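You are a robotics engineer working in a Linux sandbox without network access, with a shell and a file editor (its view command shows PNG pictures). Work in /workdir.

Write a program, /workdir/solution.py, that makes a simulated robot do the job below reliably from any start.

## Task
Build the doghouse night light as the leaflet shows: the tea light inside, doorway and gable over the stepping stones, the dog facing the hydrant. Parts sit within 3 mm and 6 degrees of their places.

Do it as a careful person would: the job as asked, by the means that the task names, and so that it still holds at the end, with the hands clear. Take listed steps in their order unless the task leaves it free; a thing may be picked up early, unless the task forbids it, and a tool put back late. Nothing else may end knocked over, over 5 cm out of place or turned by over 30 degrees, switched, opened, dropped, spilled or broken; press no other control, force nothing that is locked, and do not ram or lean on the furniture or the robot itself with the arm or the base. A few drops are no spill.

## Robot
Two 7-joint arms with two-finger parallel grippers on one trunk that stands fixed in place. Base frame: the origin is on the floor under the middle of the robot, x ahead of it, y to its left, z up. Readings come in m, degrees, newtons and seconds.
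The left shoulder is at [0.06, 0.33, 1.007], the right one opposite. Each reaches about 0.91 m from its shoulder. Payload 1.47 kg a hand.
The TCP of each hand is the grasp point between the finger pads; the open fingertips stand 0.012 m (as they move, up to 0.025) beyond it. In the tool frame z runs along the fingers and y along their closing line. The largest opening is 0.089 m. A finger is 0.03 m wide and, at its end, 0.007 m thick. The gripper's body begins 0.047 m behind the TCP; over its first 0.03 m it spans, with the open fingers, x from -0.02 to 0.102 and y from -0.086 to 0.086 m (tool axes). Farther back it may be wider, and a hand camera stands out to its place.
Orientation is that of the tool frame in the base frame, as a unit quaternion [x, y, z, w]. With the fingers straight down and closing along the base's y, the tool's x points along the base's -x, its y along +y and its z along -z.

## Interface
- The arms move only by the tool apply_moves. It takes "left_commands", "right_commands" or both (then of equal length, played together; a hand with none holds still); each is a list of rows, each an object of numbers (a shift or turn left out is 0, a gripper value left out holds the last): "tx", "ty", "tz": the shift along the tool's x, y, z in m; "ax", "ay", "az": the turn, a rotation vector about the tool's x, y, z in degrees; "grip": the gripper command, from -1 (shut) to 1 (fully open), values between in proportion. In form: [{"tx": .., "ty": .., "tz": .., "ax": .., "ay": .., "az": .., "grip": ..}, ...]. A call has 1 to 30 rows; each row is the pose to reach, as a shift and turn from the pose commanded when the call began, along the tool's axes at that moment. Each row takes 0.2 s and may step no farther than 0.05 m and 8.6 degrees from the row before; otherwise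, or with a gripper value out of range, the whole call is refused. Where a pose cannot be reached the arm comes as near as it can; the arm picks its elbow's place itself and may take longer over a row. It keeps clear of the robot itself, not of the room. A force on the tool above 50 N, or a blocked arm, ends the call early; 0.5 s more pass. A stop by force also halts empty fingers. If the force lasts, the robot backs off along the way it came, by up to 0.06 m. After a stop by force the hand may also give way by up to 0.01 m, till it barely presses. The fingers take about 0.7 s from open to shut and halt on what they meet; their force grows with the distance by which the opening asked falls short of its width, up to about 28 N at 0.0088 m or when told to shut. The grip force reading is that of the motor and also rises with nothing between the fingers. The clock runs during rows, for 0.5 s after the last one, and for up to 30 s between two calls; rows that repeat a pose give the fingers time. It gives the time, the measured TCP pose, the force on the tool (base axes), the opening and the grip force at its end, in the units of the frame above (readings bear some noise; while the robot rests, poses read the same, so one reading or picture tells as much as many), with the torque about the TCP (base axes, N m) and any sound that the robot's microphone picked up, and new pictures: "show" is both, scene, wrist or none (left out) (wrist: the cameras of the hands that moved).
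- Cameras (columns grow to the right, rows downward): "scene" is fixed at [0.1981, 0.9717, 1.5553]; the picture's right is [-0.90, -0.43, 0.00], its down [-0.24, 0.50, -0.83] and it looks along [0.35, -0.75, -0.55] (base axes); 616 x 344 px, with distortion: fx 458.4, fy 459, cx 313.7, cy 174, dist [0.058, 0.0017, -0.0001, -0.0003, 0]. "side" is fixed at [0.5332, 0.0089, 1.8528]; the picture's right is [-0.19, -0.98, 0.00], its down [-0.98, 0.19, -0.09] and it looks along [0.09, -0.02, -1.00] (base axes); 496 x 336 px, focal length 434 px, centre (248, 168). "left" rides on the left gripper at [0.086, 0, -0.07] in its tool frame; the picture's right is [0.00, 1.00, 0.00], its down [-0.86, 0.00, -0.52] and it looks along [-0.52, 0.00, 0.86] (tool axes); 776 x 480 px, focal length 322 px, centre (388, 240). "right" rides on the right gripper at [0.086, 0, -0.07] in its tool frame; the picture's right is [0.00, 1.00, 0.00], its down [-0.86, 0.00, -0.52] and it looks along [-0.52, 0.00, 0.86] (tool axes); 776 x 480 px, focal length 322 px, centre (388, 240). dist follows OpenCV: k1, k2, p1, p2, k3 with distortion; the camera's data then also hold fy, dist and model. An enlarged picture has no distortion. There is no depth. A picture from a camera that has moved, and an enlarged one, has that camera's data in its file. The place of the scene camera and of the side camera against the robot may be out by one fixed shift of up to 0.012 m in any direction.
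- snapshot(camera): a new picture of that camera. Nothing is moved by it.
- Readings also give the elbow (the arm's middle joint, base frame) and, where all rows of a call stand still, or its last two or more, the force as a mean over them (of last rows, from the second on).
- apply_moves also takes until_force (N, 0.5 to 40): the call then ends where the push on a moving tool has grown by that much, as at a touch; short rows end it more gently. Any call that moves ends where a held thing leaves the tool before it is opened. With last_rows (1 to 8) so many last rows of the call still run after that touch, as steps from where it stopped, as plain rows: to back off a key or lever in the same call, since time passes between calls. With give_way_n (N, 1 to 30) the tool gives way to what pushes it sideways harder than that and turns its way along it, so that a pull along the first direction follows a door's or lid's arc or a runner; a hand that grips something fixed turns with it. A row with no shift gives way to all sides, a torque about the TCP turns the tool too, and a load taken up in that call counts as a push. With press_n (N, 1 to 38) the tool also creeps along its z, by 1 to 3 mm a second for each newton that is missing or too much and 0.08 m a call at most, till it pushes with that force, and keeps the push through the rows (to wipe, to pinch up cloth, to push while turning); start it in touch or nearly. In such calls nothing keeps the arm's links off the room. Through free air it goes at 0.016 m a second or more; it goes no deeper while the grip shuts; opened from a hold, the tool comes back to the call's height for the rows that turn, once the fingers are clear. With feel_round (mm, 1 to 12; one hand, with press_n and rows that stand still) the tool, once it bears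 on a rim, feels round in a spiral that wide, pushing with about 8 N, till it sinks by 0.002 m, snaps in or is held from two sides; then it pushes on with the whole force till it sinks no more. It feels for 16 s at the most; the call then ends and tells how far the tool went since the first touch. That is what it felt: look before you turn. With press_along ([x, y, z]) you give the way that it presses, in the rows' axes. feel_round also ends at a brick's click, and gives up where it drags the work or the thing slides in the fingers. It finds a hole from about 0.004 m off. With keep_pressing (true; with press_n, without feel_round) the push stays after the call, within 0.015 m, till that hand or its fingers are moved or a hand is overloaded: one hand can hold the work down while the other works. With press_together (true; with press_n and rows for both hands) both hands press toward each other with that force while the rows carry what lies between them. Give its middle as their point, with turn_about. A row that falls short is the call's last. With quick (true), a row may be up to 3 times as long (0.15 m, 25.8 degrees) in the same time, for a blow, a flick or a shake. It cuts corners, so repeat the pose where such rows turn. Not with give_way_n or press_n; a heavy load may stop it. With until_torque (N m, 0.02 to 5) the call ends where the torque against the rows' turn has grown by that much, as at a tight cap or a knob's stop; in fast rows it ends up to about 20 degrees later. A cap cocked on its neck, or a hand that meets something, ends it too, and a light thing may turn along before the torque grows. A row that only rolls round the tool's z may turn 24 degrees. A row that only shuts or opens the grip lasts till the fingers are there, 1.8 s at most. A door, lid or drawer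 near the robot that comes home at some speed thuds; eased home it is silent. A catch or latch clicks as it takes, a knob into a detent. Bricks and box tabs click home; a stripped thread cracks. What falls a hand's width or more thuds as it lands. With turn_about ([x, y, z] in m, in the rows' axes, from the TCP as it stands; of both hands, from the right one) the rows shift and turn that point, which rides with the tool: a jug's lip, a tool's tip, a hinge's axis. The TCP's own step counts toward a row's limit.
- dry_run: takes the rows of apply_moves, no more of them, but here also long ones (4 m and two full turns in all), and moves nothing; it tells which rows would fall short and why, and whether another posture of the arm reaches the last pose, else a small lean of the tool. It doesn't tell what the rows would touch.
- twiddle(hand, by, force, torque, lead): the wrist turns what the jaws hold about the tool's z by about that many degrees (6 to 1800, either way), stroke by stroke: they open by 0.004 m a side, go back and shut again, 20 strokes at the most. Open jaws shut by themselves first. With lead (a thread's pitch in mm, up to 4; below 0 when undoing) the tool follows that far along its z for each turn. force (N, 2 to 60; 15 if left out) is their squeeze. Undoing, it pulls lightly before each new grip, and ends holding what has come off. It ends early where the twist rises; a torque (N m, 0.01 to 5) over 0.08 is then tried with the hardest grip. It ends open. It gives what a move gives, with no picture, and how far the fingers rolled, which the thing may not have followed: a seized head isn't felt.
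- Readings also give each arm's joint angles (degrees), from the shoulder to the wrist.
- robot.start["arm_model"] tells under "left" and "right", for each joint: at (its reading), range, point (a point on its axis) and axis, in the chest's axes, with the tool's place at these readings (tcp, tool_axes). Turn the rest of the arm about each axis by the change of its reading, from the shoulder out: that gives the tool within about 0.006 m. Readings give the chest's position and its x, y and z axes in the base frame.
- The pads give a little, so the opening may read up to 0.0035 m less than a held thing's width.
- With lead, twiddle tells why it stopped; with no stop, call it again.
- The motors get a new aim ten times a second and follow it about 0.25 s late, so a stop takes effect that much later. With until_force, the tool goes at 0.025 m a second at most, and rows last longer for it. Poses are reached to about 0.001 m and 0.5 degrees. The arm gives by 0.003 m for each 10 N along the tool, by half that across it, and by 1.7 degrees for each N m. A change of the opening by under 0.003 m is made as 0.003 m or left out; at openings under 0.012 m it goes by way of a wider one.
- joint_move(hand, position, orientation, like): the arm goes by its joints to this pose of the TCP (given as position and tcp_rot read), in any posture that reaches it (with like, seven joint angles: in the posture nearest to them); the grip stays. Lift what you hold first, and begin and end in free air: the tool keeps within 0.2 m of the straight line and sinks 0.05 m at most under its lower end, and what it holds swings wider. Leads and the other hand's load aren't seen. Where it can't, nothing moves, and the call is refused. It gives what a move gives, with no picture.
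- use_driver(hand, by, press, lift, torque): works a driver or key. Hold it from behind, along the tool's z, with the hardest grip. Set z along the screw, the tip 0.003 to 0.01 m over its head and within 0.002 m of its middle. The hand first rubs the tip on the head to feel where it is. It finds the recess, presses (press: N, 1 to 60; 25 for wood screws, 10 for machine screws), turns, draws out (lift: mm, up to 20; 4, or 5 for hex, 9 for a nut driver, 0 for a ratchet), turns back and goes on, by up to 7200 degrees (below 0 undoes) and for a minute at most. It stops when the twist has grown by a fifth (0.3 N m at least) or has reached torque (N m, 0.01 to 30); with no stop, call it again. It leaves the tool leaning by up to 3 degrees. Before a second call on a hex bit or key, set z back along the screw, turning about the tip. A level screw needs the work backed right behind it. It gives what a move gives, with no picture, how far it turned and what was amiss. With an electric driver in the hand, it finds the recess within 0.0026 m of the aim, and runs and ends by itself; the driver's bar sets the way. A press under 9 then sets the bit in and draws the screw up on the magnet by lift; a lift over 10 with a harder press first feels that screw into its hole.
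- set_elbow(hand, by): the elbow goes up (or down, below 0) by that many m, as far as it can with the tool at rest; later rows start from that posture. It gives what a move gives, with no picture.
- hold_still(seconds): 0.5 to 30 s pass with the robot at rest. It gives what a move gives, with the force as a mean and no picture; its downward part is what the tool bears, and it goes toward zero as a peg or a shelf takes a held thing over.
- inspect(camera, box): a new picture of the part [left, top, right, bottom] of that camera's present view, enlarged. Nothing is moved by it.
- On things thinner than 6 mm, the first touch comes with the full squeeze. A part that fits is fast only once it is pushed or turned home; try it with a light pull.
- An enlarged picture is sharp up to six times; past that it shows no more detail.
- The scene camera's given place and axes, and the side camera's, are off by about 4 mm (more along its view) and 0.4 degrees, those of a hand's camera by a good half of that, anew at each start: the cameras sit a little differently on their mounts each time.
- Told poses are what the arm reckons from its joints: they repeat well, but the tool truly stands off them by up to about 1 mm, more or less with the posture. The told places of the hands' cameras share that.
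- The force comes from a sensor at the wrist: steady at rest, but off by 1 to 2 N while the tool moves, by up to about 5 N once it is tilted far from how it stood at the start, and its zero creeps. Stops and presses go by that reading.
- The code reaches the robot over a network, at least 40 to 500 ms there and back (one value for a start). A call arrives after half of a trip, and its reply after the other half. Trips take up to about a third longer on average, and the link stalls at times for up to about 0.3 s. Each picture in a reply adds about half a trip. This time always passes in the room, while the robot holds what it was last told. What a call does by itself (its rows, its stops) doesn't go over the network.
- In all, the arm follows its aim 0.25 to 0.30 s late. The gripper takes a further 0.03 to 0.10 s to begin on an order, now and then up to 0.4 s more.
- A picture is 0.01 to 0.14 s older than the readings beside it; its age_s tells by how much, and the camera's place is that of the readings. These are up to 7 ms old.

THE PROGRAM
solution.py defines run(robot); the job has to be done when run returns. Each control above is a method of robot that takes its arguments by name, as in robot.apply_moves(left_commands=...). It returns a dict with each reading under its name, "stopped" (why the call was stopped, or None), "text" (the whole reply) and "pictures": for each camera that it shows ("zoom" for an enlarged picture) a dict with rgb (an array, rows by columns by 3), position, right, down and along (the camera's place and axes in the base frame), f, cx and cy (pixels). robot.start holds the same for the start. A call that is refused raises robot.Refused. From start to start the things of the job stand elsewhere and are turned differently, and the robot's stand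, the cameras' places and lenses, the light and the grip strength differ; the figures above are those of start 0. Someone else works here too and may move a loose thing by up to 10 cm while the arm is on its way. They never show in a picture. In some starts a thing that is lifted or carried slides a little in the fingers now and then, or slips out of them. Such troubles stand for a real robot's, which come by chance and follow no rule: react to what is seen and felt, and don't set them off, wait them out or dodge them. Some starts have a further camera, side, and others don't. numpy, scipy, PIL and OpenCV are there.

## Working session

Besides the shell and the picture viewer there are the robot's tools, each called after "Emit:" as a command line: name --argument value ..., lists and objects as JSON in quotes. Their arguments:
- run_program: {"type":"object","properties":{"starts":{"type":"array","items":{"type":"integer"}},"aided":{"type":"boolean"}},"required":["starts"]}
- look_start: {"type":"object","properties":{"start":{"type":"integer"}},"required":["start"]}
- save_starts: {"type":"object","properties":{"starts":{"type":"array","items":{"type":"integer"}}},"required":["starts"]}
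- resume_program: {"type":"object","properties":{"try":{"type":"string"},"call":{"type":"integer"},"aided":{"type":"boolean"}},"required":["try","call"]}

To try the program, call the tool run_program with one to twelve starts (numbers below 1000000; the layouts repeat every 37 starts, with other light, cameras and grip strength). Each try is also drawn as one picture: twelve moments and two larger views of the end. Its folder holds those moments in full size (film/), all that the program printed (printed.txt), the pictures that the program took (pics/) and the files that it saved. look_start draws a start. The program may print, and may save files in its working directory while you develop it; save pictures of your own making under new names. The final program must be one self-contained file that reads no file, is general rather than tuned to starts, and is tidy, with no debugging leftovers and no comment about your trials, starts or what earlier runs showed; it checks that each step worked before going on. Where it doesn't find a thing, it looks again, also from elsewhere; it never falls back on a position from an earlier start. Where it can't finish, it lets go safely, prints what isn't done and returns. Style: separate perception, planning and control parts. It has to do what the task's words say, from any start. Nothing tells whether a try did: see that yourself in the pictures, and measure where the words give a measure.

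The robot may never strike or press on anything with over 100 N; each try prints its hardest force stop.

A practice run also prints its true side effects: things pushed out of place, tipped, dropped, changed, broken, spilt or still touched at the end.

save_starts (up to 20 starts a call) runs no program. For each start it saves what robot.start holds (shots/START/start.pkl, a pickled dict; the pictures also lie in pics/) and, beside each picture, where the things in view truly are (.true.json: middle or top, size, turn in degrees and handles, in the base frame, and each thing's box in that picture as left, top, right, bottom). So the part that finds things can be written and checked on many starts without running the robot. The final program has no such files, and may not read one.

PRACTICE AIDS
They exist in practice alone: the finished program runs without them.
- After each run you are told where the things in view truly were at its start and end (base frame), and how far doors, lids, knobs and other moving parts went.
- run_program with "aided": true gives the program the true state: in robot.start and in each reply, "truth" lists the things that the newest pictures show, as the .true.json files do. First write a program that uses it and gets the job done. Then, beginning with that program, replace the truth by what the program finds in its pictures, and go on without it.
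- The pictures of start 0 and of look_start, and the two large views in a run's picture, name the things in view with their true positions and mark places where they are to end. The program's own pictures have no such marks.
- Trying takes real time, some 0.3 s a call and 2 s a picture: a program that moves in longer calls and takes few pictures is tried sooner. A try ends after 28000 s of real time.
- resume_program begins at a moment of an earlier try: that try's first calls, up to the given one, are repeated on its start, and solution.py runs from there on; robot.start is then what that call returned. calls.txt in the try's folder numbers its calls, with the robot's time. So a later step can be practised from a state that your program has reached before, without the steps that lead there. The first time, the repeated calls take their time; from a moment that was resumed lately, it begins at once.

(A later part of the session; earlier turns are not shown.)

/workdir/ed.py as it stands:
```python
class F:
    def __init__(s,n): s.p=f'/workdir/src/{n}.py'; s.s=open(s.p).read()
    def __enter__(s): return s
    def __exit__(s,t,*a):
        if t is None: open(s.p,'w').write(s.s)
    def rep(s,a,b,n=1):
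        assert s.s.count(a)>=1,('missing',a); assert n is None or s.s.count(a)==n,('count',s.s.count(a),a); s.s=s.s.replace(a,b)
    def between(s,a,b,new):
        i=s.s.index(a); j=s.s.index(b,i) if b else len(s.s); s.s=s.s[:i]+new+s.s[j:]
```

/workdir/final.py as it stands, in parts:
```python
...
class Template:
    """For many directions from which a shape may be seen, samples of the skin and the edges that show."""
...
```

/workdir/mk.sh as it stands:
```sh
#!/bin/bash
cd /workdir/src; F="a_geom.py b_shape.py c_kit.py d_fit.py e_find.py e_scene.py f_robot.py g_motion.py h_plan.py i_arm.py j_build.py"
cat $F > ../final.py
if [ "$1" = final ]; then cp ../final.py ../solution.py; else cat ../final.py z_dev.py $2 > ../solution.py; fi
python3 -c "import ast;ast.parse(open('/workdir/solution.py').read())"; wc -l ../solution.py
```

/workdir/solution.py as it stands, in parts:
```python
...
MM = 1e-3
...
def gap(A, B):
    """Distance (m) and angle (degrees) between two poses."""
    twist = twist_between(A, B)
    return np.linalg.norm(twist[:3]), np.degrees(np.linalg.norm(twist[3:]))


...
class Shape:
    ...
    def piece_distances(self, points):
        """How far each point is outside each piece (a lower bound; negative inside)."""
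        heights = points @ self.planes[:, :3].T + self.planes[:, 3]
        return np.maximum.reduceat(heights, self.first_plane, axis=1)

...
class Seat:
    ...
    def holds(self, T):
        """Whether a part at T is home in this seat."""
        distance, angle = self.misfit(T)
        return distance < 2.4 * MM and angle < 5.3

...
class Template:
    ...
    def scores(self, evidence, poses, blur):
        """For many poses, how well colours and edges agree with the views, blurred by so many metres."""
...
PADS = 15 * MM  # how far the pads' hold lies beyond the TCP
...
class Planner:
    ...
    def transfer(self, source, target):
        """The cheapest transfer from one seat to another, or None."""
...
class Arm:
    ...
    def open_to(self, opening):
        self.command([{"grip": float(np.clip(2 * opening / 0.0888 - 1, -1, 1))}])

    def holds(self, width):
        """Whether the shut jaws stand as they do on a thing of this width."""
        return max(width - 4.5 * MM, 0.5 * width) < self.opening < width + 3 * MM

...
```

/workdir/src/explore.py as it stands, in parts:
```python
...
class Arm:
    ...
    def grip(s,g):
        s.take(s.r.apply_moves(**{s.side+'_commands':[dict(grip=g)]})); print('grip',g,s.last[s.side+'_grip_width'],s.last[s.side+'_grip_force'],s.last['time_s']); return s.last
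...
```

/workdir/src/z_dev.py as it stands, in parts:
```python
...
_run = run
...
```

```bash
cd /workdir && for s in 17 26 27 32 33 34 35 36; do echo == $s $(ls runs/017_start$s/pics | wc -l); ls -la --time-style=full-iso runs/017_start$s/.link | tail -n +2; done; dmesg 2>/dev/null | tail -20; ls -la --time-style=full-iso runs/017_start20/pics | head -8
```

```text
== 17 34
drwxr-xr-x 2 agent agent 4096 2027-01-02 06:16:08.525930646 +0000 .
drwxr-xr-x 4 agent agent 4096 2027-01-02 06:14:45.601927148 +0000 ..
-rw-r--r-- 1 agent agent 3134 1970-01-01 00:00:00.000000000 +0000 answer0
-rw-r--r-- 1 agent agent 1551 1970-01-01 00:00:00.000000000 +0000 answer1
-rw-r--r-- 1 agent agent  166 1970-01-01 00:00:00.000000000 +0000 answer10
-rw-r--r-- 1 agent agent 1845 1970-01-01 00:00:00.000000000 +0000 answer11
-rw-r--r-- 1 agent agent  166 1970-01-01 00:00:00.000000000 +0000 answer12
-rw-r--r-- 1 agent agent 1857 1970-01-01 00:00:00.000000000 +0000 answer13
-rw-r--r-- 1 agent agent  166 1970-01-01 00:00:00.000000000 +0000 answer14
-rw-r--r-- 1 agent agent 1849 1970-01-01 00:00:00.000000000 +0000 answer15
-rw-r--r-- 1 agent agent  166 1970-01-01 00:00:00.000000000 +0000 answer16
-rw-r--r-- 1 agent agent 1843 1970-01-01 00:00:00.000000000 +0000 answer17
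-rw-r--r-- 1 agent agent  166 1970-01-01 00:00:00.000000000 +0000 answer18
-rw-r--r-- 1 agent agent 1841 1970-01-01 00:00:00.000000000 +0000 answer19
-rw-r--r-- 1 agent agent 1557 1970-01-01 00:00:00.000000000 +0000 answer2
-rw-r--r-- 1 agent agent  166 1970-01-01 00:00:00.000000000 +0000 answer20
-rw-r--r-- 1 agent agent 1853 1970-01-01 00:00:00.000000000 +0000 answer21
-rw-r--r-- 1 agent agent  166 1970-01-01 00:00:00.000000000 +0000 answer22
-rw-r--r-- 1 agent agent 1843 1970-01-01 00:00:00.000000000 +0000 answer23
-rw-r--r-- 1 agent agent  166 1970-01-01 00:00:00.000000000 +0000 answer24
-rw-r--r-- 1 agent agent 1859 1970-01-01 00:00:00.000000000 +0000 answer25
-rw-r--r-- 1 agent agent  166 1970-01-01 00:00:00.000000000 +0000 answer26
-rw-r--r-- 1 agent agent 1855 1970-01-01 00:00:00.000000000 +0000 answer27
-rw-r--r-- 1 agent agent  166 1970-01-01 00:00:00.000000000 +0000 answer28
-rw-r--r-- 1 agent agent 1835 1970-01-01 00:00:00.000000000 +0000 answer3
-rw-r--r-- 1 agent agent  166 1970-01-01 00:00:00.000000000 +0000 answer4
-rw-r--r-- 1 agent agent 1843 1970-01-01 00:00:00.000000000 +0000 answer5
-rw-r--r-- 1 agent agent  166 1970-01-01 00:00:00.000000000 +0000 answer6
-rw-r--r-- 1 agent agent 1841 1970-01-01 00:00:00.000000000 +0000 answer7
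-rw-r--r-- 1 agent agent  166 1970-01-01 00:00:00.000000000 +0000 answer8
-rw-r--r-- 1 agent agent 1845 1970-01-01 00:00:00.000000000 +0000 answer9
-rw-r--r-- 1 agent agent  383 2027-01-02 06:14:46.626861530 +0000 call1
-rw-r--r-- 1 agent agent   89 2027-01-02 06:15:14.656717898 +0000 call10
-rw-r--r-- 1 agent agent 2861 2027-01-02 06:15:16.551681363 +0000 call11
-rw-r--r-- 1 agent agent   90 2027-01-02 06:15:19.781032753 +0000 call12
-rw-r--r-- 1 agent agent 2497 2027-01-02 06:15:21.507577678 +0000 call13
-rw-r--r-- 1 agent agent   90 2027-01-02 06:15:24.668323699 +0000 call14
-rw-r--r-- 1 agent agent 3675 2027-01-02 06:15:26.388314559 +0000 call15
-rw-r--r-- 1 agent agent   91 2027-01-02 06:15:30.396494316 +0000 call16
-rw-r--r-- 1 agent agent 2678 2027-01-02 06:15:32.594873008 +0000 call17
-rw-r--r-- 1 agent agent   91 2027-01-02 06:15:35.800917212 +0000 call18
-rw-r--r-- 1 agent agent 3005 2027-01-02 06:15:37.934910708 +0000 call19
-rw-r--r-- 1 agent agent  387 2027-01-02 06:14:49.762816043 +0000 call2
-rw-r--r-- 1 agent agent   91 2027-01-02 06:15:41.688940533 +0000 call20
-rw-r--r-- 1 agent agent 3315 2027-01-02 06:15:45.658913473 +0000 call21
-rw-r--r-- 1 agent agent   91 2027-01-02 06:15:49.452797856 +0000 call22
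-rw-r--r-- 1 agent agent 2855 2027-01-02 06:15:51.974892880 +0000 call23
-rw-r--r-- 1 agent agent   91 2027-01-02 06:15:55.377262774 +0000 call24
-rw-r--r-- 1 agent agent 2481 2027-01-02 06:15:57.742862976 +0000 call25
-rw-r--r-- 1 agent agent   91 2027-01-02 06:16:00.860713746 +0000 call26
-rw-r--r-- 1 agent agent 3305 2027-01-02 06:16:03.779027013 +0000 call27
-rw-r--r-- 1 agent agent   91 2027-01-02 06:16:07.668257365 +0000 call28
-rw-r--r-- 1 agent agent 3319 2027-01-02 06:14:53.044329660 +0000 call3
-rw-r--r-- 1 agent agent   90 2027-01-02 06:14:57.305272967 +0000 call4
-rw-r--r-- 1 agent agent 2506 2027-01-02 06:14:59.063547415 +0000 call5
-rw-r--r-- 1 agent agent   89 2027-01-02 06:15:02.391779326 +0000 call6
-rw-r--r-- 1 agent agent 3836 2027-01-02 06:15:03.624521067 +0000 call7
-rw-r--r-- 1 agent agent   90 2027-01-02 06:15:08.207546355 +0000 call8
-rw-r--r-- 1 agent agent 4431 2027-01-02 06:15:09.828386275 +0000 call9
-rw-r--r-- 1 agent agent    5 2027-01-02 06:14:45.551216480 +0000 pid
-rw-r--r-- 1 agent agent    0 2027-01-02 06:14:46.513927187 +0000 up
== 26 34
drwxr-xr-x 2 agent agent 4096 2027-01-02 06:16:07.637930609 +0000 .
drwxr-xr-x 4 agent agent 4096 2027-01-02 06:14:44.137927087 +0000 ..
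-rw-r--r-- 1 agent agent 3120 1970-01-01 00:00:00.000000000 +0000 answer0
-rw-r--r-- 1 agent agent 1537 1970-01-01 00:00:00.000000000 +0000 answer1
-rw-r--r-- 1 agent agent  166 1970-01-01 00:00:00.000000000 +0000 answer10
-rw-r--r-- 1 agent agent 1835 1970-01-01 00:00:00.000000000 +0000 answer11
-rw-r--r-- 1 agent agent  166 1970-01-01 00:00:00.000000000 +0000 answer12
-rw-r--r-- 1 agent agent 1843 1970-01-01 00:00:00.000000000 +0000 answer13
-rw-r--r-- 1 agent agent  166 1970-01-01 00:00:00.000000000 +0000 answer14
-rw-r--r-- 1 agent agent 1821 1970-01-01 00:00:00.000000000 +0000 answer15
-rw-r--r-- 1 agent agent  166 1970-01-01 00:00:00.000000000 +0000 answer16
-rw-r--r-- 1 agent agent 1831 1970-01-01 00:00:00.000000000 +0000 answer17
-rw-r--r-- 1 agent agent  166 1970-01-01 00:00:00.000000000 +0000 answer18
-rw-r--r-- 1 agent agent 1821 1970-01-01 00:00:00.000000000 +0000 answer19
-rw-r--r-- 1 agent agent 1537 1970-01-01 00:00:00.000000000 +0000 answer2
-rw-r--r-- 1 agent agent  166 1970-01-01 00:00:00.000000000 +0000 answer20
-rw-r--r-- 1 agent agent 1839 1970-01-01 00:00:00.000000000 +0000 answer21
-rw-r--r-- 1 agent agent  166 1970-01-01 00:00:00.000000000 +0000 answer22
-rw-r--r-- 1 agent agent 1827 1970-01-01 00:00:00.000000000 +0000 answer23
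-rw-r--r-- 1 agent agent  166 1970-01-01 00:00:00.000000000 +0000 answer24
-rw-r--r-- 1 agent agent 1829 1970-01-01 00:00:00.000000000 +0000 answer25
-rw-r--r-- 1 agent agent  166 1970-01-01 00:00:00.000000000 +0000 answer26
-rw-r--r-- 1 agent agent 1837 1970-01-01 00:00:00.000000000 +0000 answer27
-rw-r--r-- 1 agent agent  166 1970-01-01 00:00:00.000000000 +0000 answer28
-rw-r--r-- 1 agent agent 1847 1970-01-01 00:00:00.000000000 +0000 answer3
-rw-r--r-- 1 agent agent  166 1970-01-01 00:00:00.000000000 +0000 answer4
-rw-r--r-- 1 agent agent 1841 1970-01-01 00:00:00.000000000 +0000 answer5
-rw-r--r-- 1 agent agent  166 1970-01-01 00:00:00.000000000 +0000 answer6
-rw-r--r-- 1 agent agent 1833 1970-01-01 00:00:00.000000000 +0000 answer7
-rw-r--r-- 1 agent agent  166 1970-01-01 00:00:00.000000000 +0000 answer8
-rw-r--r-- 1 agent agent 1837 1970-01-01 00:00:00.000000000 +0000 answer9
-rw-r--r-- 1 agent agent  387 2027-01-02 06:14:44.833374457 +0000 call1
-rw-r--r-- 1 agent agent   89 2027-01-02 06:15:13.240613565 +0000 call10
-rw-r--r-- 1 agent agent 2861 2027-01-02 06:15:15.223839444 +0000 call11
-rw-r--r-- 1 agent agent   90 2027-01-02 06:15:18.790895035 +0000 call12
-rw-r--r-- 1 agent agent 2506 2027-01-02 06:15:20.458842298 +0000 call13
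-rw-r--r-- 1 agent agent   90 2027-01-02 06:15:23.588704227 +0000 call14
-rw-r--r-- 1 agent agent 3678 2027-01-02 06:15:25.179205784 +0000 call15
-rw-r--r-- 1 agent agent   91 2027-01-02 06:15:29.531061677 +0000 call16
-rw-r--r-- 1 agent agent 2678 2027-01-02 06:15:31.415550645 +0000 call17
-rw-r--r-- 1 agent agent   91 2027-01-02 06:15:34.812809385 +0000 call18
-rw-r--r-- 1 agent agent 3006 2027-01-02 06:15:37.474915379 +0000 call19
-rw-r--r-- 1 agent agent  389 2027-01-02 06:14:47.840395198 +0000 call2
-rw-r--r-- 1 agent agent   91 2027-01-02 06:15:41.268805513 +0000 call20
-rw-r--r-- 1 agent agent 3307 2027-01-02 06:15:43.793929603 +0000 call21
-rw-r--r-- 1 agent agent   91 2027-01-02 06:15:47.941598275 +0000 call22
-rw-r--r-- 1 agent agent 2864 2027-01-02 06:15:50.778831045 +0000 call23
-rw-r--r-- 1 agent agent   91 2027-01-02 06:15:54.416275636 +0000 call24
-rw-r--r-- 1 agent agent 2480 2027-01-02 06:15:56.432111988 +0000 call25
-rw-r--r-- 1 agent agent   91 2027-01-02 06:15:59.814699968 +0000 call26
-rw-r--r-- 1 agent agent 3308 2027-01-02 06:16:02.458948629 +0000 call27
-rw-r--r-- 1 agent agent   91 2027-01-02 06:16:06.593525276 +0000 call28
-rw-r--r-- 1 agent agent 3329 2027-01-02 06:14:51.260791564 +0000 call3
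-rw-r--r-- 1 agent agent   90 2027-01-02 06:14:55.466535452 +0000 call4
-rw-r--r-- 1 agent agent 2505 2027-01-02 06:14:56.860370189 +0000 call5
-rw-r--r-- 1 agent agent   89 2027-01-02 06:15:00.445927775 +0000 call6
-rw-r--r-- 1 agent agent 3820 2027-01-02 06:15:01.503979481 +0000 call7
-rw-r--r-- 1 agent agent   90 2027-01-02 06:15:06.451405589 +0000 call8
-rw-r--r-- 1 agent agent 4407 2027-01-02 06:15:08.047607501 +0000 call9
-rw-r--r-- 1 agent agent    5 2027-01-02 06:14:44.095859909 +0000 pid
-rw-r--r-- 1 agent agent    0 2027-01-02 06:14:44.749927112 +0000 up
== 27 34
drwxr-xr-x 2 agent agent 4096 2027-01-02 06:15:46.465929716 +0000 .
drwxr-xr-x 4 agent agent 4096 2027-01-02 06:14:19.901926064 +0000 ..
-rw-r--r-- 1 agent agent 3117 1970-01-01 00:00:00.000000000 +0000 answer0
-rw-r--r-- 1 agent agent 1545 1970-01-01 00:00:00.000000000 +0000 answer1
-rw-r--r-- 1 agent agent  166 1970-01-01 00:00:00.000000000 +0000 answer10
-rw-r--r-- 1 agent agent 1837 1970-01-01 00:00:00.000000000 +0000 answer11
-rw-r--r-- 1 agent agent  166 1970-01-01 00:00:00.000000000 +0000 answer12
-rw-r--r-- 1 agent agent 1833 1970-01-01 00:00:00.000000000 +0000 answer13
-rw-r--r-- 1 agent agent  166 1970-01-01 00:00:00.000000000 +0000 answer14
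-rw-r--r-- 1 agent agent 1827 1970-01-01 00:00:00.000000000 +0000 answer15
-rw-r--r-- 1 agent agent  166 1970-01-01 00:00:00.000000000 +0000 answer16
-rw-r--r-- 1 agent agent 1841 1970-01-01 00:00:00.000000000 +0000 answer17
-rw-r--r-- 1 agent agent  166 1970-01-01 00:00:00.000000000 +0000 answer18
-rw-r--r-- 1 agent agent 1823 1970-01-01 00:00:00.000000000 +0000 answer19
-rw-r--r-- 1 agent agent 1545 1970-01-01 00:00:00.000000000 +0000 answer2
-rw-r--r-- 1 agent agent  166 1970-01-01 00:00:00.000000000 +0000 answer20
-rw-r--r-- 1 agent agent 1827 1970-01-01 00:00:00.000000000 +0000 answer21
-rw-r--r-- 1 agent agent  166 1970-01-01 00:00:00.000000000 +0000 answer22
-rw-r--r-- 1 agent agent 1827 1970-01-01 00:00:00.000000000 +0000 answer23
-rw-r--r-- 1 agent agent  166 1970-01-01 00:00:00.000000000 +0000 answer24
-rw-r--r-- 1 agent agent 1841 1970-01-01 00:00:00.000000000 +0000 answer25
-rw-r--r-- 1 agent agent  166 1970-01-01 00:00:00.000000000 +0000 answer26
-rw-r--r-- 1 agent agent 1683 1970-01-01 00:00:00.000000000 +0000 answer27
-rw-r--r-- 1 agent agent 1833 1970-01-01 00:00:00.000000000 +0000 answer28
-rw-r--r-- 1 agent agent  166 1970-01-01 00:00:00.000000000 +0000 answer29
-rw-r--r-- 1 agent agent 1821 1970-01-01 00:00:00.000000000 +0000 answer3
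-rw-r--r-- 1 agent agent  166 1970-01-01 00:00:00.000000000 +0000 answer4
-rw-r--r-- 1 agent agent 1835 1970-01-01 00:00:00.000000000 +0000 answer5
-rw-r--r-- 1 agent agent  166 1970-01-01 00:00:00.000000000 +0000 answer6
-rw-r--r-- 1 agent agent 1823 1970-01-01 00:00:00.000000000 +0000 answer7
-rw-r--r-- 1 agent agent  166 1970-01-01 00:00:00.000000000 +0000 answer8
-rw-r--r-- 1 agent agent 1831 1970-01-01 00:00:00.000000000 +0000 answer9
-rw-r--r-- 1 agent agent  386 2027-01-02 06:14:20.512309881 +0000 call1
-rw-r--r-- 1 agent agent   89 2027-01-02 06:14:50.914548466 +0000 call10
-rw-r--r-- 1 agent agent 2867 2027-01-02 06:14:52.906925241 +0000 call11
-rw-r--r-- 1 agent agent   90 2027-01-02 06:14:56.633927614 +0000 call12
-rw-r--r-- 1 agent agent 2501 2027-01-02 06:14:58.060042637 +0000 call13
-rw-r--r-- 1 agent agent   90 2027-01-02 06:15:01.535477973 +0000 call14
-rw-r--r-- 1 agent agent 3661 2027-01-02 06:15:02.624699592 +0000 call15
-rw-r--r-- 1 agent agent   91 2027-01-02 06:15:07.101750994 +0000 call16
-rw-r--r-- 1 agent agent 2666 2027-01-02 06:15:08.767549236 +0000 call17
-rw-r--r-- 1 agent agent   91 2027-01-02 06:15:12.388771656 +0000 call18
-rw-r--r-- 1 agent agent 3150 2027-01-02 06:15:13.743594215 +0000 call19
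-rw-r--r-- 1 agent agent  385 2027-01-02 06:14:23.791999607 +0000 call2
-rw-r--r-- 1 agent agent   91 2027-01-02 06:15:17.848277111 +0000 call20
-rw-r--r-- 1 agent agent 3465 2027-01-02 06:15:19.838984445 +0000 call21
-rw-r--r-- 1 agent agent   91 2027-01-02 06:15:24.285171525 +0000 call22
-rw-r--r-- 1 agent agent 2861 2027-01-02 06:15:26.214816295 +0000 call23
-rw-r--r-- 1 agent agent   91 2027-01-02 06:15:29.909114357 +0000 call24
-rw-r--r-- 1 agent agent 2503 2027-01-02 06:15:32.246976990 +0000 call25
-rw-r--r-- 1 agent agent   91 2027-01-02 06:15:35.648343912 +0000 call26
-rw-r--r-- 1 agent agent 4270 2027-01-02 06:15:37.994085600 +0000 call27
-rw-r--r-- 1 agent agent 1393 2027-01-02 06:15:43.395413724 +0000 call28
-rw-r--r-- 1 agent agent   91 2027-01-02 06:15:45.557321610 +0000 call29
-rw-r--r-- 1 agent agent 3335 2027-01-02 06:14:27.414980958 +0000 call3
-rw-r--r-- 1 agent agent   90 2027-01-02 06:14:31.722807019 +0000 call4
-rw-r--r-- 1 agent agent 2351 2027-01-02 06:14:33.549697556 +0000 call5
-rw-r--r-- 1 agent agent   89 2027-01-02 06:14:36.929907464 +0000 call6
-rw-r--r-- 1 agent agent 3835 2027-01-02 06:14:38.349346849 +0000 call7
-rw-r--r-- 1 agent agent   90 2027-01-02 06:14:42.775336295 +0000 call8
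-rw-r--r-- 1 agent agent 4444 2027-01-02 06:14:45.702842289 +0000 call9
-rw-r--r-- 1 agent agent    5 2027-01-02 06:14:19.875771796 +0000 pid
-rw-r--r-- 1 agent agent    0 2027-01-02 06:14:20.429926087 +0000 up
== 32 34
drwxr-xr-x 2 agent agent 4096 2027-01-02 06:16:01.057930331 +0000 .
drwxr-xr-x 4 agent agent 4096 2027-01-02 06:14:42.177927004 +0000 ..
-rw-r--r-- 1 agent agent 3115 1970-01-01 00:00:00.000000000 +0000 answer0
-rw-r--r-- 1 agent agent 1535 1970-01-01 00:00:00.000000000 +0000 answer1
-rw-r--r-- 1 agent agent  166 1970-01-01 00:00:00.000000000 +0000 answer10
-rw-r--r-- 1 agent agent 1841 1970-01-01 00:00:00.000000000 +0000 answer11
-rw-r--r-- 1 agent agent  166 1970-01-01 00:00:00.000000000 +0000 answer12
-rw-r--r-- 1 agent agent 1845 1970-01-01 00:00:00.000000000 +0000 answer13
-rw-r--r-- 1 agent agent  166 1970-01-01 00:00:00.000000000 +0000 answer14
-rw-r--r-- 1 agent agent 1863 1970-01-01 00:00:00.000000000 +0000 answer15
-rw-r--r-- 1 agent agent  166 1970-01-01 00:00:00.000000000 +0000 answer16
-rw-r--r-- 1 agent agent 1841 1970-01-01 00:00:00.000000000 +0000 answer17
-rw-r--r-- 1 agent agent  166 1970-01-01 00:00:00.000000000 +0000 answer18
-rw-r--r-- 1 agent agent 1847 1970-01-01 00:00:00.000000000 +0000 answer19
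-rw-r--r-- 1 agent agent 1549 1970-01-01 00:00:00.000000000 +0000 answer2
-rw-r--r-- 1 agent agent  166 1970-01-01 00:00:00.000000000 +0000 answer20
-rw-r--r-- 1 agent agent 1853 1970-01-01 00:00:00.000000000 +0000 answer21
-rw-r--r-- 1 agent agent  166 1970-01-01 00:00:00.000000000 +0000 answer22
-rw-r--r-- 1 agent agent 1857 1970-01-01 00:00:00.000000000 +0000 answer23
< truncated lines 209-299 >
...8.529311671 +0000 call24
-rw-r--r-- 1 agent agent 2687 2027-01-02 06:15:30.502943102 +0000 call25
-rw-r--r-- 1 agent agent   91 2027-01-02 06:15:33.990937477 +0000 call26
-rw-r--r-- 1 agent agent 3161 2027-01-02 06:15:36.746923938 +0000 call27
-rw-r--r-- 1 agent agent   91 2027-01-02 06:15:40.833588671 +0000 call28
-rw-r--r-- 1 agent agent 3318 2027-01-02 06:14:23.204889927 +0000 call3
-rw-r--r-- 1 agent agent   90 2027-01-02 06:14:27.398249856 +0000 call4
-rw-r--r-- 1 agent agent 2187 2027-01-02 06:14:29.200830336 +0000 call5
-rw-r--r-- 1 agent agent   89 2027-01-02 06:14:32.549935581 +0000 call6
-rw-r--r-- 1 agent agent 3834 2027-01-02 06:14:33.910777364 +0000 call7
-rw-r--r-- 1 agent agent   90 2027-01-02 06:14:38.437749232 +0000 call8
-rw-r--r-- 1 agent agent 4429 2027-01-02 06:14:40.340400933 +0000 call9
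-rw-r--r-- 1 agent agent    5 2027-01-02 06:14:15.339531221 +0000 pid
-rw-r--r-- 1 agent agent    0 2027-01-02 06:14:16.117925905 +0000 up
== 34 34
drwxr-xr-x 2 agent agent 4096 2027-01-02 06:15:40.409929460 +0000 .
drwxr-xr-x 4 agent agent 4096 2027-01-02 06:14:19.689926055 +0000 ..
-rw-r--r-- 1 agent agent 3135 1970-01-01 00:00:00.000000000 +0000 answer0
-rw-r--r-- 1 agent agent 1557 1970-01-01 00:00:00.000000000 +0000 answer1
-rw-r--r-- 1 agent agent  166 1970-01-01 00:00:00.000000000 +0000 answer10
-rw-r--r-- 1 agent agent 1839 1970-01-01 00:00:00.000000000 +0000 answer11
-rw-r--r-- 1 agent agent  166 1970-01-01 00:00:00.000000000 +0000 answer12
-rw-r--r-- 1 agent agent 1863 1970-01-01 00:00:00.000000000 +0000 answer13
-rw-r--r-- 1 agent agent  166 1970-01-01 00:00:00.000000000 +0000 answer14
-rw-r--r-- 1 agent agent 1871 1970-01-01 00:00:00.000000000 +0000 answer15
-rw-r--r-- 1 agent agent  166 1970-01-01 00:00:00.000000000 +0000 answer16
-rw-r--r-- 1 agent agent 1855 1970-01-01 00:00:00.000000000 +0000 answer17
-rw-r--r-- 1 agent agent  166 1970-01-01 00:00:00.000000000 +0000 answer18
-rw-r--r-- 1 agent agent 1861 1970-01-01 00:00:00.000000000 +0000 answer19
-rw-r--r-- 1 agent agent 1557 1970-01-01 00:00:00.000000000 +0000 answer2
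-rw-r--r-- 1 agent agent  166 1970-01-01 00:00:00.000000000 +0000 answer20
-rw-r--r-- 1 agent agent 1859 1970-01-01 00:00:00.000000000 +0000 answer21
-rw-r--r-- 1 agent agent  166 1970-01-01 00:00:00.000000000 +0000 answer22
-rw-r--r-- 1 agent agent 1855 1970-01-01 00:00:00.000000000 +0000 answer23
-rw-r--r-- 1 agent agent  166 1970-01-01 00:00:00.000000000 +0000 answer24
-rw-r--r-- 1 agent agent 1855 1970-01-01 00:00:00.000000000 +0000 answer25
-rw-r--r-- 1 agent agent  166 1970-01-01 00:00:00.000000000 +0000 answer26
-rw-r--r-- 1 agent agent 1863 1970-01-01 00:00:00.000000000 +0000 answer27
-rw-r--r-- 1 agent agent  166 1970-01-01 00:00:00.000000000 +0000 answer28
-rw-r--r-- 1 agent agent 1831 1970-01-01 00:00:00.000000000 +0000 answer3
-rw-r--r-- 1 agent agent  166 1970-01-01 00:00:00.000000000 +0000 answer4
-rw-r--r-- 1 agent agent 1847 1970-01-01 00:00:00.000000000 +0000 answer5
-rw-r--r-- 1 agent agent  166 1970-01-01 00:00:00.000000000 +0000 answer6
-rw-r--r-- 1 agent agent 1845 1970-01-01 00:00:00.000000000 +0000 answer7
-rw-r--r-- 1 agent agent  166 1970-01-01 00:00:00.000000000 +0000 answer8
-rw-r--r-- 1 agent agent 1839 1970-01-01 00:00:00.000000000 +0000 answer9
-rw-r--r-- 1 agent agent  399 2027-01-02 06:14:20.341712689 +0000 call1
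-rw-r--r-- 1 agent agent   89 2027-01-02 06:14:50.538789308 +0000 call10
-rw-r--r-- 1 agent agent 2855 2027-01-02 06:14:52.339424306 +0000 call11
-rw-r--r-- 1 agent agent   90 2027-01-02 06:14:56.222734633 +0000 call12
-rw-r--r-- 1 agent agent 2501 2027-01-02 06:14:57.273927641 +0000 call13
-rw-r--r-- 1 agent agent   90 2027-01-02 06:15:00.730272507 +0000 call14
-rw-r--r-- 1 agent agent 3673 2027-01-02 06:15:01.799938592 +0000 call15
-rw-r--r-- 1 agent agent   91 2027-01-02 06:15:06.461966607 +0000 call16
-rw-r--r-- 1 agent agent 2661 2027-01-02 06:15:08.013855957 +0000 call17
-rw-r--r-- 1 agent agent   91 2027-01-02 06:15:11.621309107 +0000 call18
-rw-r--r-- 1 agent agent 3004 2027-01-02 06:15:12.994185299 +0000 call19
-rw-r--r-- 1 agent agent  403 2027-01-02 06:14:23.638698277 +0000 call2
-rw-r--r-- 1 agent agent   91 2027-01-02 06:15:16.664914874 +0000 call20
-rw-r--r-- 1 agent agent 3316 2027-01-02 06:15:18.374852608 +0000 call21
-rw-r--r-- 1 agent agent   91 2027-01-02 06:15:22.473650529 +0000 call22
-rw-r--r-- 1 agent agent 2850 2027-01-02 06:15:24.578784195 +0000 call23
-rw-r--r-- 1 agent agent   91 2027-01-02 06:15:28.451084375 +0000 call24
-rw-r--r-- 1 agent agent 2478 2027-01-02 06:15:29.989929021 +0000 call25
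-rw-r--r-- 1 agent agent   91 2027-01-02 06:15:33.368816782 +0000 call26
-rw-r--r-- 1 agent agent 3300 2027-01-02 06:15:35.167013558 +0000 call27
-rw-r--r-- 1 agent agent   91 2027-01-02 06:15:39.276656338 +0000 call28
-rw-r--r-- 1 agent agent 3321 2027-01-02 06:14:27.045926366 +0000 call3
-rw-r--r-- 1 agent agent   90 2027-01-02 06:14:31.240904135 +0000 call4
-rw-r--r-- 1 agent agent 2349 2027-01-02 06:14:34.272500323 +0000 call5
-rw-r--r-- 1 agent agent   89 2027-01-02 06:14:37.786149446 +0000 call6
-rw-r--r-- 1 agent agent 3824 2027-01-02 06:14:39.071307505 +0000 call7
-rw-r--r-- 1 agent agent   90 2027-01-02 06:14:43.577433888 +0000 call8
-rw-r--r-- 1 agent agent 4438 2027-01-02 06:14:45.248339864 +0000 call9
-rw-r--r-- 1 agent agent    5 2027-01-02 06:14:19.653216577 +0000 pid
-rw-r--r-- 1 agent agent    0 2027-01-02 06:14:20.257926079 +0000 up
== 35 34
drwxr-xr-x 2 agent agent 4096 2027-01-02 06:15:31.581929088 +0000 .
drwxr-xr-x 4 agent agent 4096 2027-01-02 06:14:18.517926006 +0000 ..
-rw-r--r-- 1 agent agent 3111 1970-01-01 00:00:00.000000000 +0000 answer0
-rw-r--r-- 1 agent agent 1545 1970-01-01 00:00:00.000000000 +0000 answer1
-rw-r--r-- 1 agent agent  166 1970-01-01 00:00:00.000000000 +0000 answer10
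-rw-r--r-- 1 agent agent 1841 1970-01-01 00:00:00.000000000 +0000 answer11
-rw-r--r-- 1 agent agent  166 1970-01-01 00:00:00.000000000 +0000 answer12
-rw-r--r-- 1 agent agent 1841 1970-01-01 00:00:00.000000000 +0000 answer13
-rw-r--r-- 1 agent agent  166 1970-01-01 00:00:00.000000000 +0000 answer14
-rw-r--r-- 1 agent agent 1851 1970-01-01 00:00:00.000000000 +0000 answer15
-rw-r--r-- 1 agent agent  166 1970-01-01 00:00:00.000000000 +0000 answer16
-rw-r--r-- 1 agent agent 1847 1970-01-01 00:00:00.000000000 +0000 answer17
-rw-r--r-- 1 agent agent  166 1970-01-01 00:00:00.000000000 +0000 answer18
-rw-r--r-- 1 agent agent 1847 1970-01-01 00:00:00.000000000 +0000 answer19
-rw-r--r-- 1 agent agent 1549 1970-01-01 00:00:00.000000000 +0000 answer2
-rw-r--r-- 1 agent agent  166 1970-01-01 00:00:00.000000000 +0000 answer20
-rw-r--r-- 1 agent agent 1843 1970-01-01 00:00:00.000000000 +0000 answer21
-rw-r--r-- 1 agent agent  166 1970-01-01 00:00:00.000000000 +0000 answer22
-rw-r--r-- 1 agent agent 1851 1970-01-01 00:00:00.000000000 +0000 answer23
-rw-r--r-- 1 agent agent  166 1970-01-01 00:00:00.000000000 +0000 answer24
-rw-r--r-- 1 agent agent 1849 1970-01-01 00:00:00.000000000 +0000 answer25
-rw-r--r-- 1 agent agent  166 1970-01-01 00:00:00.000000000 +0000 answer26
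-rw-r--r-- 1 agent agent 1839 1970-01-01 00:00:00.000000000 +0000 answer27
-rw-r--r-- 1 agent agent  166 1970-01-01 00:00:00.000000000 +0000 answer28
-rw-r--r-- 1 agent agent 1837 1970-01-01 00:00:00.000000000 +0000 answer3
-rw-r--r-- 1 agent agent  166 1970-01-01 00:00:00.000000000 +0000 answer4
-rw-r--r-- 1 agent agent 1847 1970-01-01 00:00:00.000000000 +0000 answer5
-rw-r--r-- 1 agent agent  166 1970-01-01 00:00:00.000000000 +0000 answer6
-rw-r--r-- 1 agent agent 1837 1970-01-01 00:00:00.000000000 +0000 answer7
-rw-r--r-- 1 agent agent  166 1970-01-01 00:00:00.000000000 +0000 answer8
-rw-r--r-- 1 agent agent 1847 1970-01-01 00:00:00.000000000 +0000 answer9
-rw-r--r-- 1 agent agent  392 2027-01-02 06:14:19.357712775 +0000 call1
-rw-r--r-- 1 agent agent   89 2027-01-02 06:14:44.381927097 +0000 call10
-rw-r--r-- 1 agent agent 2862 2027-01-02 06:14:45.849927159 +0000 call11
-rw-r--r-- 1 agent agent   90 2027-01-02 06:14:49.187534761 +0000 call12
-rw-r--r-- 1 agent agent 2507 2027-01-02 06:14:50.076064087 +0000 call13
-rw-r--r-- 1 agent agent   90 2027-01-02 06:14:53.152612677 +0000 call14
-rw-r--r-- 1 agent agent 3663 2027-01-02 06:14:54.349238313 +0000 call15
-rw-r--r-- 1 agent agent   91 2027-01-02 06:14:58.553963101 +0000 call16
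-rw-r--r-- 1 agent agent 2666 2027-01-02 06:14:59.589927738 +0000 call17
-rw-r--r-- 1 agent agent   91 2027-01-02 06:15:03.043508782 +0000 call18
-rw-r--r-- 1 agent agent 4740 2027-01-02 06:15:04.384072661 +0000 call19
-rw-r--r-- 1 agent agent  388 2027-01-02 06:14:22.513926175 +0000 call2
-rw-r--r-- 1 agent agent   90 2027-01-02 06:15:09.937413603 +0000 call20
-rw-r--r-- 1 agent agent 3479 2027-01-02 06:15:11.506870425 +0000 call21
-rw-r--r-- 1 agent agent   91 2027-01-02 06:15:15.507586777 +0000 call22
-rw-r--r-- 1 agent agent 2661 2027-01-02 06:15:17.223011374 +0000 call23
-rw-r--r-- 1 agent agent   91 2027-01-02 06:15:20.465563063 +0000 call24
-rw-r--r-- 1 agent agent 2856 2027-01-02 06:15:22.025252308 +0000 call25
-rw-r--r-- 1 agent agent   91 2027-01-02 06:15:25.297072899 +0000 call26
-rw-r--r-- 1 agent agent 3311 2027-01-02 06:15:26.990901750 +0000 call27
-rw-r--r-- 1 agent agent   91 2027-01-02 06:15:30.877273550 +0000 call28
-rw-r--r-- 1 agent agent 3330 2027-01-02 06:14:25.919909799 +0000 call3
-rw-r--r-- 1 agent agent   90 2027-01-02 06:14:29.875603498 +0000 call4
-rw-r--r-- 1 agent agent 2511 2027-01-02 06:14:31.131178926 +0000 call5
-rw-r--r-- 1 agent agent   89 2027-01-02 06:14:34.417430827 +0000 call6
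-rw-r--r-- 1 agent agent 2859 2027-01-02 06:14:35.704354047 +0000 call7
-rw-r--r-- 1 agent agent   89 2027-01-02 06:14:39.250708614 +0000 call8
-rw-r--r-- 1 agent agent 3461 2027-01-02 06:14:40.451078172 +0000 call9
-rw-r--r-- 1 agent agent    5 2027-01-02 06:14:18.488958764 +0000 pid
-rw-r--r-- 1 agent agent    0 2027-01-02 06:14:19.285926038 +0000 up
== 36 34
drwxr-xr-x 2 agent agent 4096 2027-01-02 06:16:09.601930691 +0000 .
drwxr-xr-x 4 agent agent 4096 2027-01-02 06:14:45.977927164 +0000 ..
-rw-r--r-- 1 agent agent 3126 1970-01-01 00:00:00.000000000 +0000 answer0
-rw-r--r-- 1 agent agent 1529 1970-01-01 00:00:00.000000000 +0000 answer1
-rw-r--r-- 1 agent agent  166 1970-01-01 00:00:00.000000000 +0000 answer10
-rw-r--r-- 1 agent agent 1835 1970-01-01 00:00:00.000000000 +0000 answer11
-rw-r--r-- 1 agent agent  166 1970-01-01 00:00:00.000000000 +0000 answer12
-rw-r--r-- 1 agent agent 1845 1970-01-01 00:00:00.000000000 +0000 answer13
-rw-r--r-- 1 agent agent  166 1970-01-01 00:00:00.000000000 +0000 answer14
-rw-r--r-- 1 agent agent 1847 1970-01-01 00:00:00.000000000 +0000 answer15
-rw-r--r-- 1 agent agent  166 1970-01-01 00:00:00.000000000 +0000 answer16
-rw-r--r-- 1 agent agent 1843 1970-01-01 00:00:00.000000000 +0000 answer17
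-rw-r--r-- 1 agent agent  166 1970-01-01 00:00:00.000000000 +0000 answer18
-rw-r--r-- 1 agent agent 1843 1970-01-01 00:00:00.000000000 +0000 answer19
-rw-r--r-- 1 agent agent 1547 1970-01-01 00:00:00.000000000 +0000 answer2
-rw-r--r-- 1 agent agent  166 1970-01-01 00:00:00.000000000 +0000 answer20
-rw-r--r-- 1 agent agent 1841 1970-01-01 00:00:00.000000000 +0000 answer21
-rw-r--r-- 1 agent agent  166 1970-01-01 00:00:00.000000000 +0000 answer22
-rw-r--r-- 1 agent agent 1839 1970-01-01 00:00:00.000000000 +0000 answer23
-rw-r--r-- 1 agent agent  166 1970-01-01 00:00:00.000000000 +0000 answer24
-rw-r--r-- 1 agent agent 1849 1970-01-01 00:00:00.000000000 +0000 answer25
-rw-r--r-- 1 agent agent  166 1970-01-01 00:00:00.000000000 +0000 answer26
-rw-r--r-- 1 agent agent 1849 1970-01-01 00:00:00.000000000 +0000 answer27
-rw-r--r-- 1 agent agent  166 1970-01-01 00:00:00.000000000 +0000 answer28
-rw-r--r-- 1 agent agent 1831 1970-01-01 00:00:00.000000000 +0000 answer3
-rw-r--r-- 1 agent agent  166 1970-01-01 00:00:00.000000000 +0000 answer4
-rw-r--r-- 1 agent agent 1843 1970-01-01 00:00:00.000000000 +0000 answer5
-rw-r--r-- 1 agent agent  166 1970-01-01 00:00:00.000000000 +0000 answer6
-rw-r--r-- 1 agent agent 1835 1970-01-01 00:00:00.000000000 +0000 answer7
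-rw-r--r-- 1 agent agent  166 1970-01-01 00:00:00.000000000 +0000 answer8
-rw-r--r-- 1 agent agent 1851 1970-01-01 00:00:00.000000000 +0000 answer9
-rw-r--r-- 1 agent agent  388 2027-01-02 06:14:46.783320681 +0000 call1
-rw-r--r-- 1 agent agent   89 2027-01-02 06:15:13.839176233 +0000 call10
-rw-r--r-- 1 agent agent 3022 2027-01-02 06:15:15.992097563 +0000 call11
-rw-r--r-- 1 agent agent   90 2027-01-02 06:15:19.819512201 +0000 call12
-rw-r--r-- 1 agent agent 2508 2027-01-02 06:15:21.710881324 +0000 call13
-rw-r--r-- 1 agent agent   90 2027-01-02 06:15:25.016673128 +0000 call14
-rw-r--r-- 1 agent agent 3664 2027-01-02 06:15:26.594851977 +0000 call15
-rw-r--r-- 1 agent agent   91 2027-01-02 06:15:30.939091824 +0000 call16
-rw-r--r-- 1 agent agent 2525 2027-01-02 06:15:32.950819553 +0000 call17
-rw-r--r-- 1 agent agent   90 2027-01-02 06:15:36.060983328 +0000 call18
-rw-r--r-- 1 agent agent 4119 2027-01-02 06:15:38.323784606 +0000 call19
-rw-r--r-- 1 agent agent  385 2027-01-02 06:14:50.124339171 +0000 call2
-rw-r--r-- 1 agent agent   90 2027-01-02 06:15:43.252884012 +0000 call20
-rw-r--r-- 1 agent agent 3209 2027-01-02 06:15:45.666822158 +0000 call21
-rw-r--r-- 1 agent agent   89 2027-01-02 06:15:49.364019973 +0000 call22
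-rw-r--r-- 1 agent agent 2853 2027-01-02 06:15:52.102927162 +0000 call23
-rw-r--r-- 1 agent agent   91 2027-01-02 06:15:55.707212200 +0000 call24
-rw-r--r-- 1 agent agent 2517 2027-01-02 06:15:58.051060886 +0000 call25
-rw-r--r-- 1 agent agent   91 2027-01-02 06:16:01.356281410 +0000 call26
-rw-r--r-- 1 agent agent 3310 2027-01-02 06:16:04.715176913 +0000 call27
-rw-r--r-- 1 agent agent   91 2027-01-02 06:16:08.624696739 +0000 call28
-rw-r--r-- 1 agent agent 3326 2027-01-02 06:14:53.380725550 +0000 call3
-rw-r--r-- 1 agent agent   90 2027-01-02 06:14:57.484371665 +0000 call4
-rw-r--r-- 1 agent agent 2837 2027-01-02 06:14:59.209125659 +0000 call5
-rw-r--r-- 1 agent agent   89 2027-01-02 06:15:03.121385467 +0000 call6
-rw-r--r-- 1 agent agent 2853 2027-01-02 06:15:04.378769017 +0000 call7
-rw-r--r-- 1 agent agent   89 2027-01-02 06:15:07.908181931 +0000 call8
-rw-r--r-- 1 agent agent 3138 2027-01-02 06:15:09.678194587 +0000 call9
-rw-r--r-- 1 agent agent    5 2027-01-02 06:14:45.942826560 +0000 pid
-rw-r--r-- 1 agent agent    0 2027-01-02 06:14:46.705927195 +0000 up
total 80328
drwxr-xr-x 2 agent agent  12288 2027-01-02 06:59:20.942039990 +0000 .
drwxr-xr-x 4 agent agent   4096 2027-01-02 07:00:24.462042669 +0000 ..
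-rw-r--r-- 1 agent agent    195 1970-01-01 00:00:00.000000000 +0000 000_left.json
-rw-r--r-- 1 agent agent 553870 1970-01-01 00:00:00.000000000 +0000 000_left.png
-rw-r--r-- 1 agent agent    195 1970-01-01 00:00:00.000000000 +0000 000_right.json
-rw-r--r-- 1 agent agent 517686 1970-01-01 00:00:00.000000000 +0000 000_right.png
-rw-r--r-- 1 agent agent    274 1970-01-01 00:00:00.000000000 +0000 000_scene.json
```

```bash
cd /workdir && cat replay.py; cat dev.py | head -80
```

```text
import sys,pickle,glob,cv2,numpy as np
run_dir=sys.argv[1]; upto=int(sys.argv[2]) if len(sys.argv)>2 else 10**9
exec(open(run_dir+'/solution.py').read())
rec=pickle.load(open(run_dir+'/rec.pkl','rb')); files=sorted(glob.glob(run_dir+'/pics/*zoom.png'),key=lambda f:int(f.split('/')[-1].split('_')[0]))
class Done(BaseException): pass
class Fake:
    class Refused(Exception): pass
    start=rec['start']; i=0; n=0
    def __getattr__(s,name):
        def call(**kw):
            if s.i>=min(upto,len(rec['calls'])): raise Done
            nm,k,r=rec['calls'][s.i]; s.i+=1; assert nm==name,(s.i,nm,name)
            if 'refused' in r: raise s.Refused(r['refused'])
            r=dict(r); pics={}
            for key,p in r['pictures'].items(): pics[key]=dict(p,rgb=cv2.imread(files[s.n])[:,:,::-1].copy()); s.n+=1
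            r['pictures']=pics; return r
        return call
DEV['replay']=True
try: run(Fake())
except Done: pass
pickle.dump(dict(start=rec['start'],calls=DEV['calls'],snaps=DEV.get('snaps')),open(run_dir+'/rec2.pkl','wb'))
exec(open('/workdir/tools.py').read())
import time,json,glob,os
for _f in ('e_find','e_scene','f_robot','g_motion','h_plan','i_arm'): exec(open(f'/workdir/src/{_f}.py').read())
def survey_views(n):
    d=load(f'/workdir/data/s{n}.pkl'); vs=[]
    for v in d['views']:
        pic=dict(v,rgb=cv2.imdecode(v['rgb'],1))
        w=View(pic,v['T'],v['side'],[Body(hand_shape(v['opening'],True),v['tool'])]); w.rec=v; vs.append(w)
    return vs,d['K']
def truth(n):
    out=[]
    for f in glob.glob(f'/workdir/shots/{n%37}/pics/*.true.json'):
        j=json.load(open(f)); j=j if isinstance(j,list) else j['things']
        for t in j:
            if not any(t['name']==o['name'] and np.allclose(t['centre'],o['centre']) for o in out): out.append(t)
    return out
S=dict(plate=plate_shape(),tray=tray_shape(),post=post_shape(66,'bark'),wall=wall_shape(),door=doorway_shape(),fence=fence_shape(),bone=bone_shape())
def calibrated(n):
    vs,K=survey_views(n); c=load(f'/workdir/data/c{n}.pkl')
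    for v,T in zip(vs,c['cams']): v.T=v.told=T
    return vs,Body(S['plate'],c['plate']),Body(S['tray'],c['tray']),[Body(S[k],T) for k,T in c['parts']]
S.update(fpost=post_shape(36,'wood'),roof=roof_shape(),dog=dog_shape(),tea=tea_light_shape(),hydrant=hydrant_shape(),tree=tree_shape(),leaflet=leaflet_shape())
STARTS=sorted(int(os.path.basename(f)[1:-4]) for f in glob.glob('/workdir/data/s*.pkl'))

from types import SimpleNamespace as NS
def fake_arms(n=0):
    r=NS(start=load(f'/workdir/shots/{n%37}/start.pkl')); arms=[Arm(r,'left'),Arm(r,'right')]
    for a in arms: a.q=a.home_q; a.told=a.home
    arms[0].partner,arms[1].partner=arms[1],arms[0]
    return arms
KN=dict(roof=ROOF,tea=TEA_LIGHT,tree=TREE,hydrant=HYDRANT,dog=DOG,fpost=FENCE_POST)
def offline_scene(n):
    c=load(f'/workdir/data/c{n}.pkl'); sc=Scene(Body(S['plate'],c['plate'])); sc._fill_racks(); sc.leaflet=Body(S['leaflet'],load(f'/workdir/data/l{n}.pkl'))
    for k,T in load(f'/workdir/data/p{n}.pkl'): next(p for p in sc.parts if p.kind is KN[k] and p.T is None).put(T)
    return sc
exec(open('/workdir/src/j_build.py').read())
def tw(v): return f"({' '.join(f'{x*1e3:.2f}' for x in v[:3])} | {' '.join(f'{x:.2f}' for x in np.degrees(v[3:]))})"
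def off_seat(seat, T): return min((twist_between(seat.T @ S_, T) for S_ in seat.kind.symmetries), key=lambda t: np.linalg.norm(t[3:]))
class Run:
    def __init__(s,name):
        s.dir=sorted(glob.glob(f'/workdir/runs/{name}*'))[-1] if not os.path.isdir(f'/workdir/runs/{name}') else f'/workdir/runs/{name}'
        s.rec=load(s.dir+('/rec2.pkl' if os.path.exists(s.dir+'/rec2.pkl') else '/rec.pkl')); s.snaps=s.rec['snaps']
        s.files=sorted(glob.glob(s.dir+'/pics/*zoom.png'),key=lambda f:int(f.split('/')[-1].split('_')[0]))
    def find(s,call,tag=None): return next(x for x in s.snaps if x['call']==call and tag in(None,x['tag']))
    def view(s,v):
        w=View(dict(v,rgb=cv2.imread(s.files[v['n']])[:,:,::-1].copy()),v['told'],v['side'],[Body(_hand_shape(*k),T) for k,T in v['screens'] if k],v['cast']); w.T=v['T']; w.info=v; return w
    def restore(s,x,tag=None):
        if not isinstance(x,dict): x=s.find(x,tag)
        sc=Scene(Body(S['plate'],x['plate'])); sc.tray.T=sc.table.T=x['tray']
        if x['leaflet'] is not None: sc.leaflet=Body(S['leaflet'],x['leaflet'])
        for p,(T,st,ls) in zip(sc.parts,x['parts']): p.T,p.studied,p.last_seen=T,st,ls
        sc.held=None if x['held'] is None else sc.parts[x['held']]; sc.built={sc.seats[a]:sc.parts[b] for a,b in x['built'].items()}
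        def dec(a):
            return {'part':lambda:sc.parts[a[1]],'seat':lambda:(sc.seats+sc.racks)[a[1]],'place':lambda:Seat(sc.parts[a[1]].kind,sc.tray,a[2],0.0),'list':lambda:[dec(b) for b in a[1]],'points':lambda:a[1:],'raw':lambda:a[1]}[a[0]]()
        return sc,[s.view(v) for v in x['views']],[dec(a) for a in x['args']]
def crop(v,b,bodies,others,size=300,k=1.25):
    s=size/2/(b.shape.radius*k*v.f/v.project(b.middle)[1]); s=min(s,4); p=(v.project(b.middle)[0]*s).astype(int); h=size//2
    im=np.pad(draw(v,bodies,others,s=s),((h,h),(h,h),(0,0))); p=np.clip(p,0,np.array(im.shape[1::-1])-size); return im[p[1]:p[1]+size,p[0]:p[0]+size]
```

```bash
cd /workdir && cat > tmp/mem2.py <<'E'
import sys,tracemalloc,collections
src=open('tmp/mem.py').read()
head,tail=src.split("try: _run(")
exec(head)
PK=collections.defaultdict(lambda:(0,0))
def watch(owner,name):
    f=getattr(owner,name) if owner else globals()[name]
    def g(*a,**k):
        c0=tracemalloc.get_traced_memory()[0]; tracemalloc.reset_peak()
        r=f(*a,**k)
        p=tracemalloc.get_traced_memory()[1]
        PK[name]=max(PK[name],(p>>20,(p-c0)>>20)); return r
    if owner: setattr(owner,name,g)
    else: globals()[name]=g
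for o,n in ((Shape,'piece_distances'),(Shape,'hides'),(Template.__wrapped__,'scores'),(Evidence,'__init__'),(Evidence,'of'),(None,'poll'),(None,'poses_about'),(Fit,'_step'),(Outlook,'framing'),(Chain,'solve'),(None,'arms_clear'),(None,'unhindered')): watch(o,n)
tracemalloc.start()
exec("try: _run("+tail)
print(dict(PK))
E
OMP_NUM_THREADS=1 timeout 550 python3 tmp/mem2.py runs/017_start20 45
```

```text
call 0 peak 100 rss 101 cpu 1
call 4 peak 116 rss 113 cpu 3
call 6 peak 130 rss 118 cpu 3
call 12 peak 143 rss 143 cpu 6
call 16 peak 156 rss 138 cpu 7
call 20 peak 169 rss 151 cpu 8
call 24 peak 179 rss 179 cpu 10
call 28 peak 473 rss 290 cpu 59
end peak 473 rss 290 cpu 72.309090251
{'solve': (65, 2), 'piece_distances': (323, 157), 'hides': (262, 0), 'framing': (77, 15), 'arms_clear': (63, 1), '_step': (207, 0), '__init__': (171, 23), 'of': (254, 0), 'poll': (181, 26), 'poses_about': (200, 2), 'scores': (264, 98)}
```

```bash
cd /workdir && python3 - <<'E'
from ed import F
with F('b_shape') as f:
    f.rep('''        heights = points @ self.planes[:, :3].T + self.planes[:, 3]
''','''        if len(points) > 4000:
            return np.vstack([self.piece_distances(half) for half in np.array_split(points, 2)])
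        heights = points @ self.planes[:, :3].T + self.planes[:, 3]
''')
with F('e_find') as f:
    f.rep('''    poses = poses[np.argsort(-template.scores(evidence, poses, 0.05 * shape.radius))[:40]]
''','''    scores = [template.scores(evidence, batch, 0.05 * shape.radius) for batch in np.array_split(poses, 3)]
    poses = poses[np.argsort(-np.concatenate(scores))[:40]]
''')
with F('i_arm') as f:
    f.rep('''    def holds(self, width):
        """Whether the shut jaws stand as they do on a thing of this width."""
        return max(width - 4.5 * MM, 0.5 * width) < self.opening < width + 3 * MM
''','''    def holds(self, width, skew=0.0):
        """Whether the shut jaws stand as they do on a thing of this width, that is tilted by some degrees in them."""
        return max(width - 4.5 * MM, 0.5 * width) < self.opening < width + 3 * MM + PADS * np.radians(skew)
''')
with F('j_build') as f:
    f.rep('''        if stopped or not arm.holds(grip.width):
            arm.open_to(opening)''','''        if stopped or not arm.holds(grip.width, skew=gap(grip.tool, transfer.taking)[1]):
            arm.open_to(opening)''')
E
./mk.sh; OMP_NUM_THREADS=1 timeout 550 python3 tmp/mem.py runs/017_start20 33 solution.py 2>&1 | tail -4
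```

```text
2810 ../solution.py
call 20 peak 169 rss 151 cpu 3
call 26 peak 183 rss 183 cpu 4
call 28 peak 352 rss 278 cpu 33
end peak 352 rss 278 cpu 34.641340233
```

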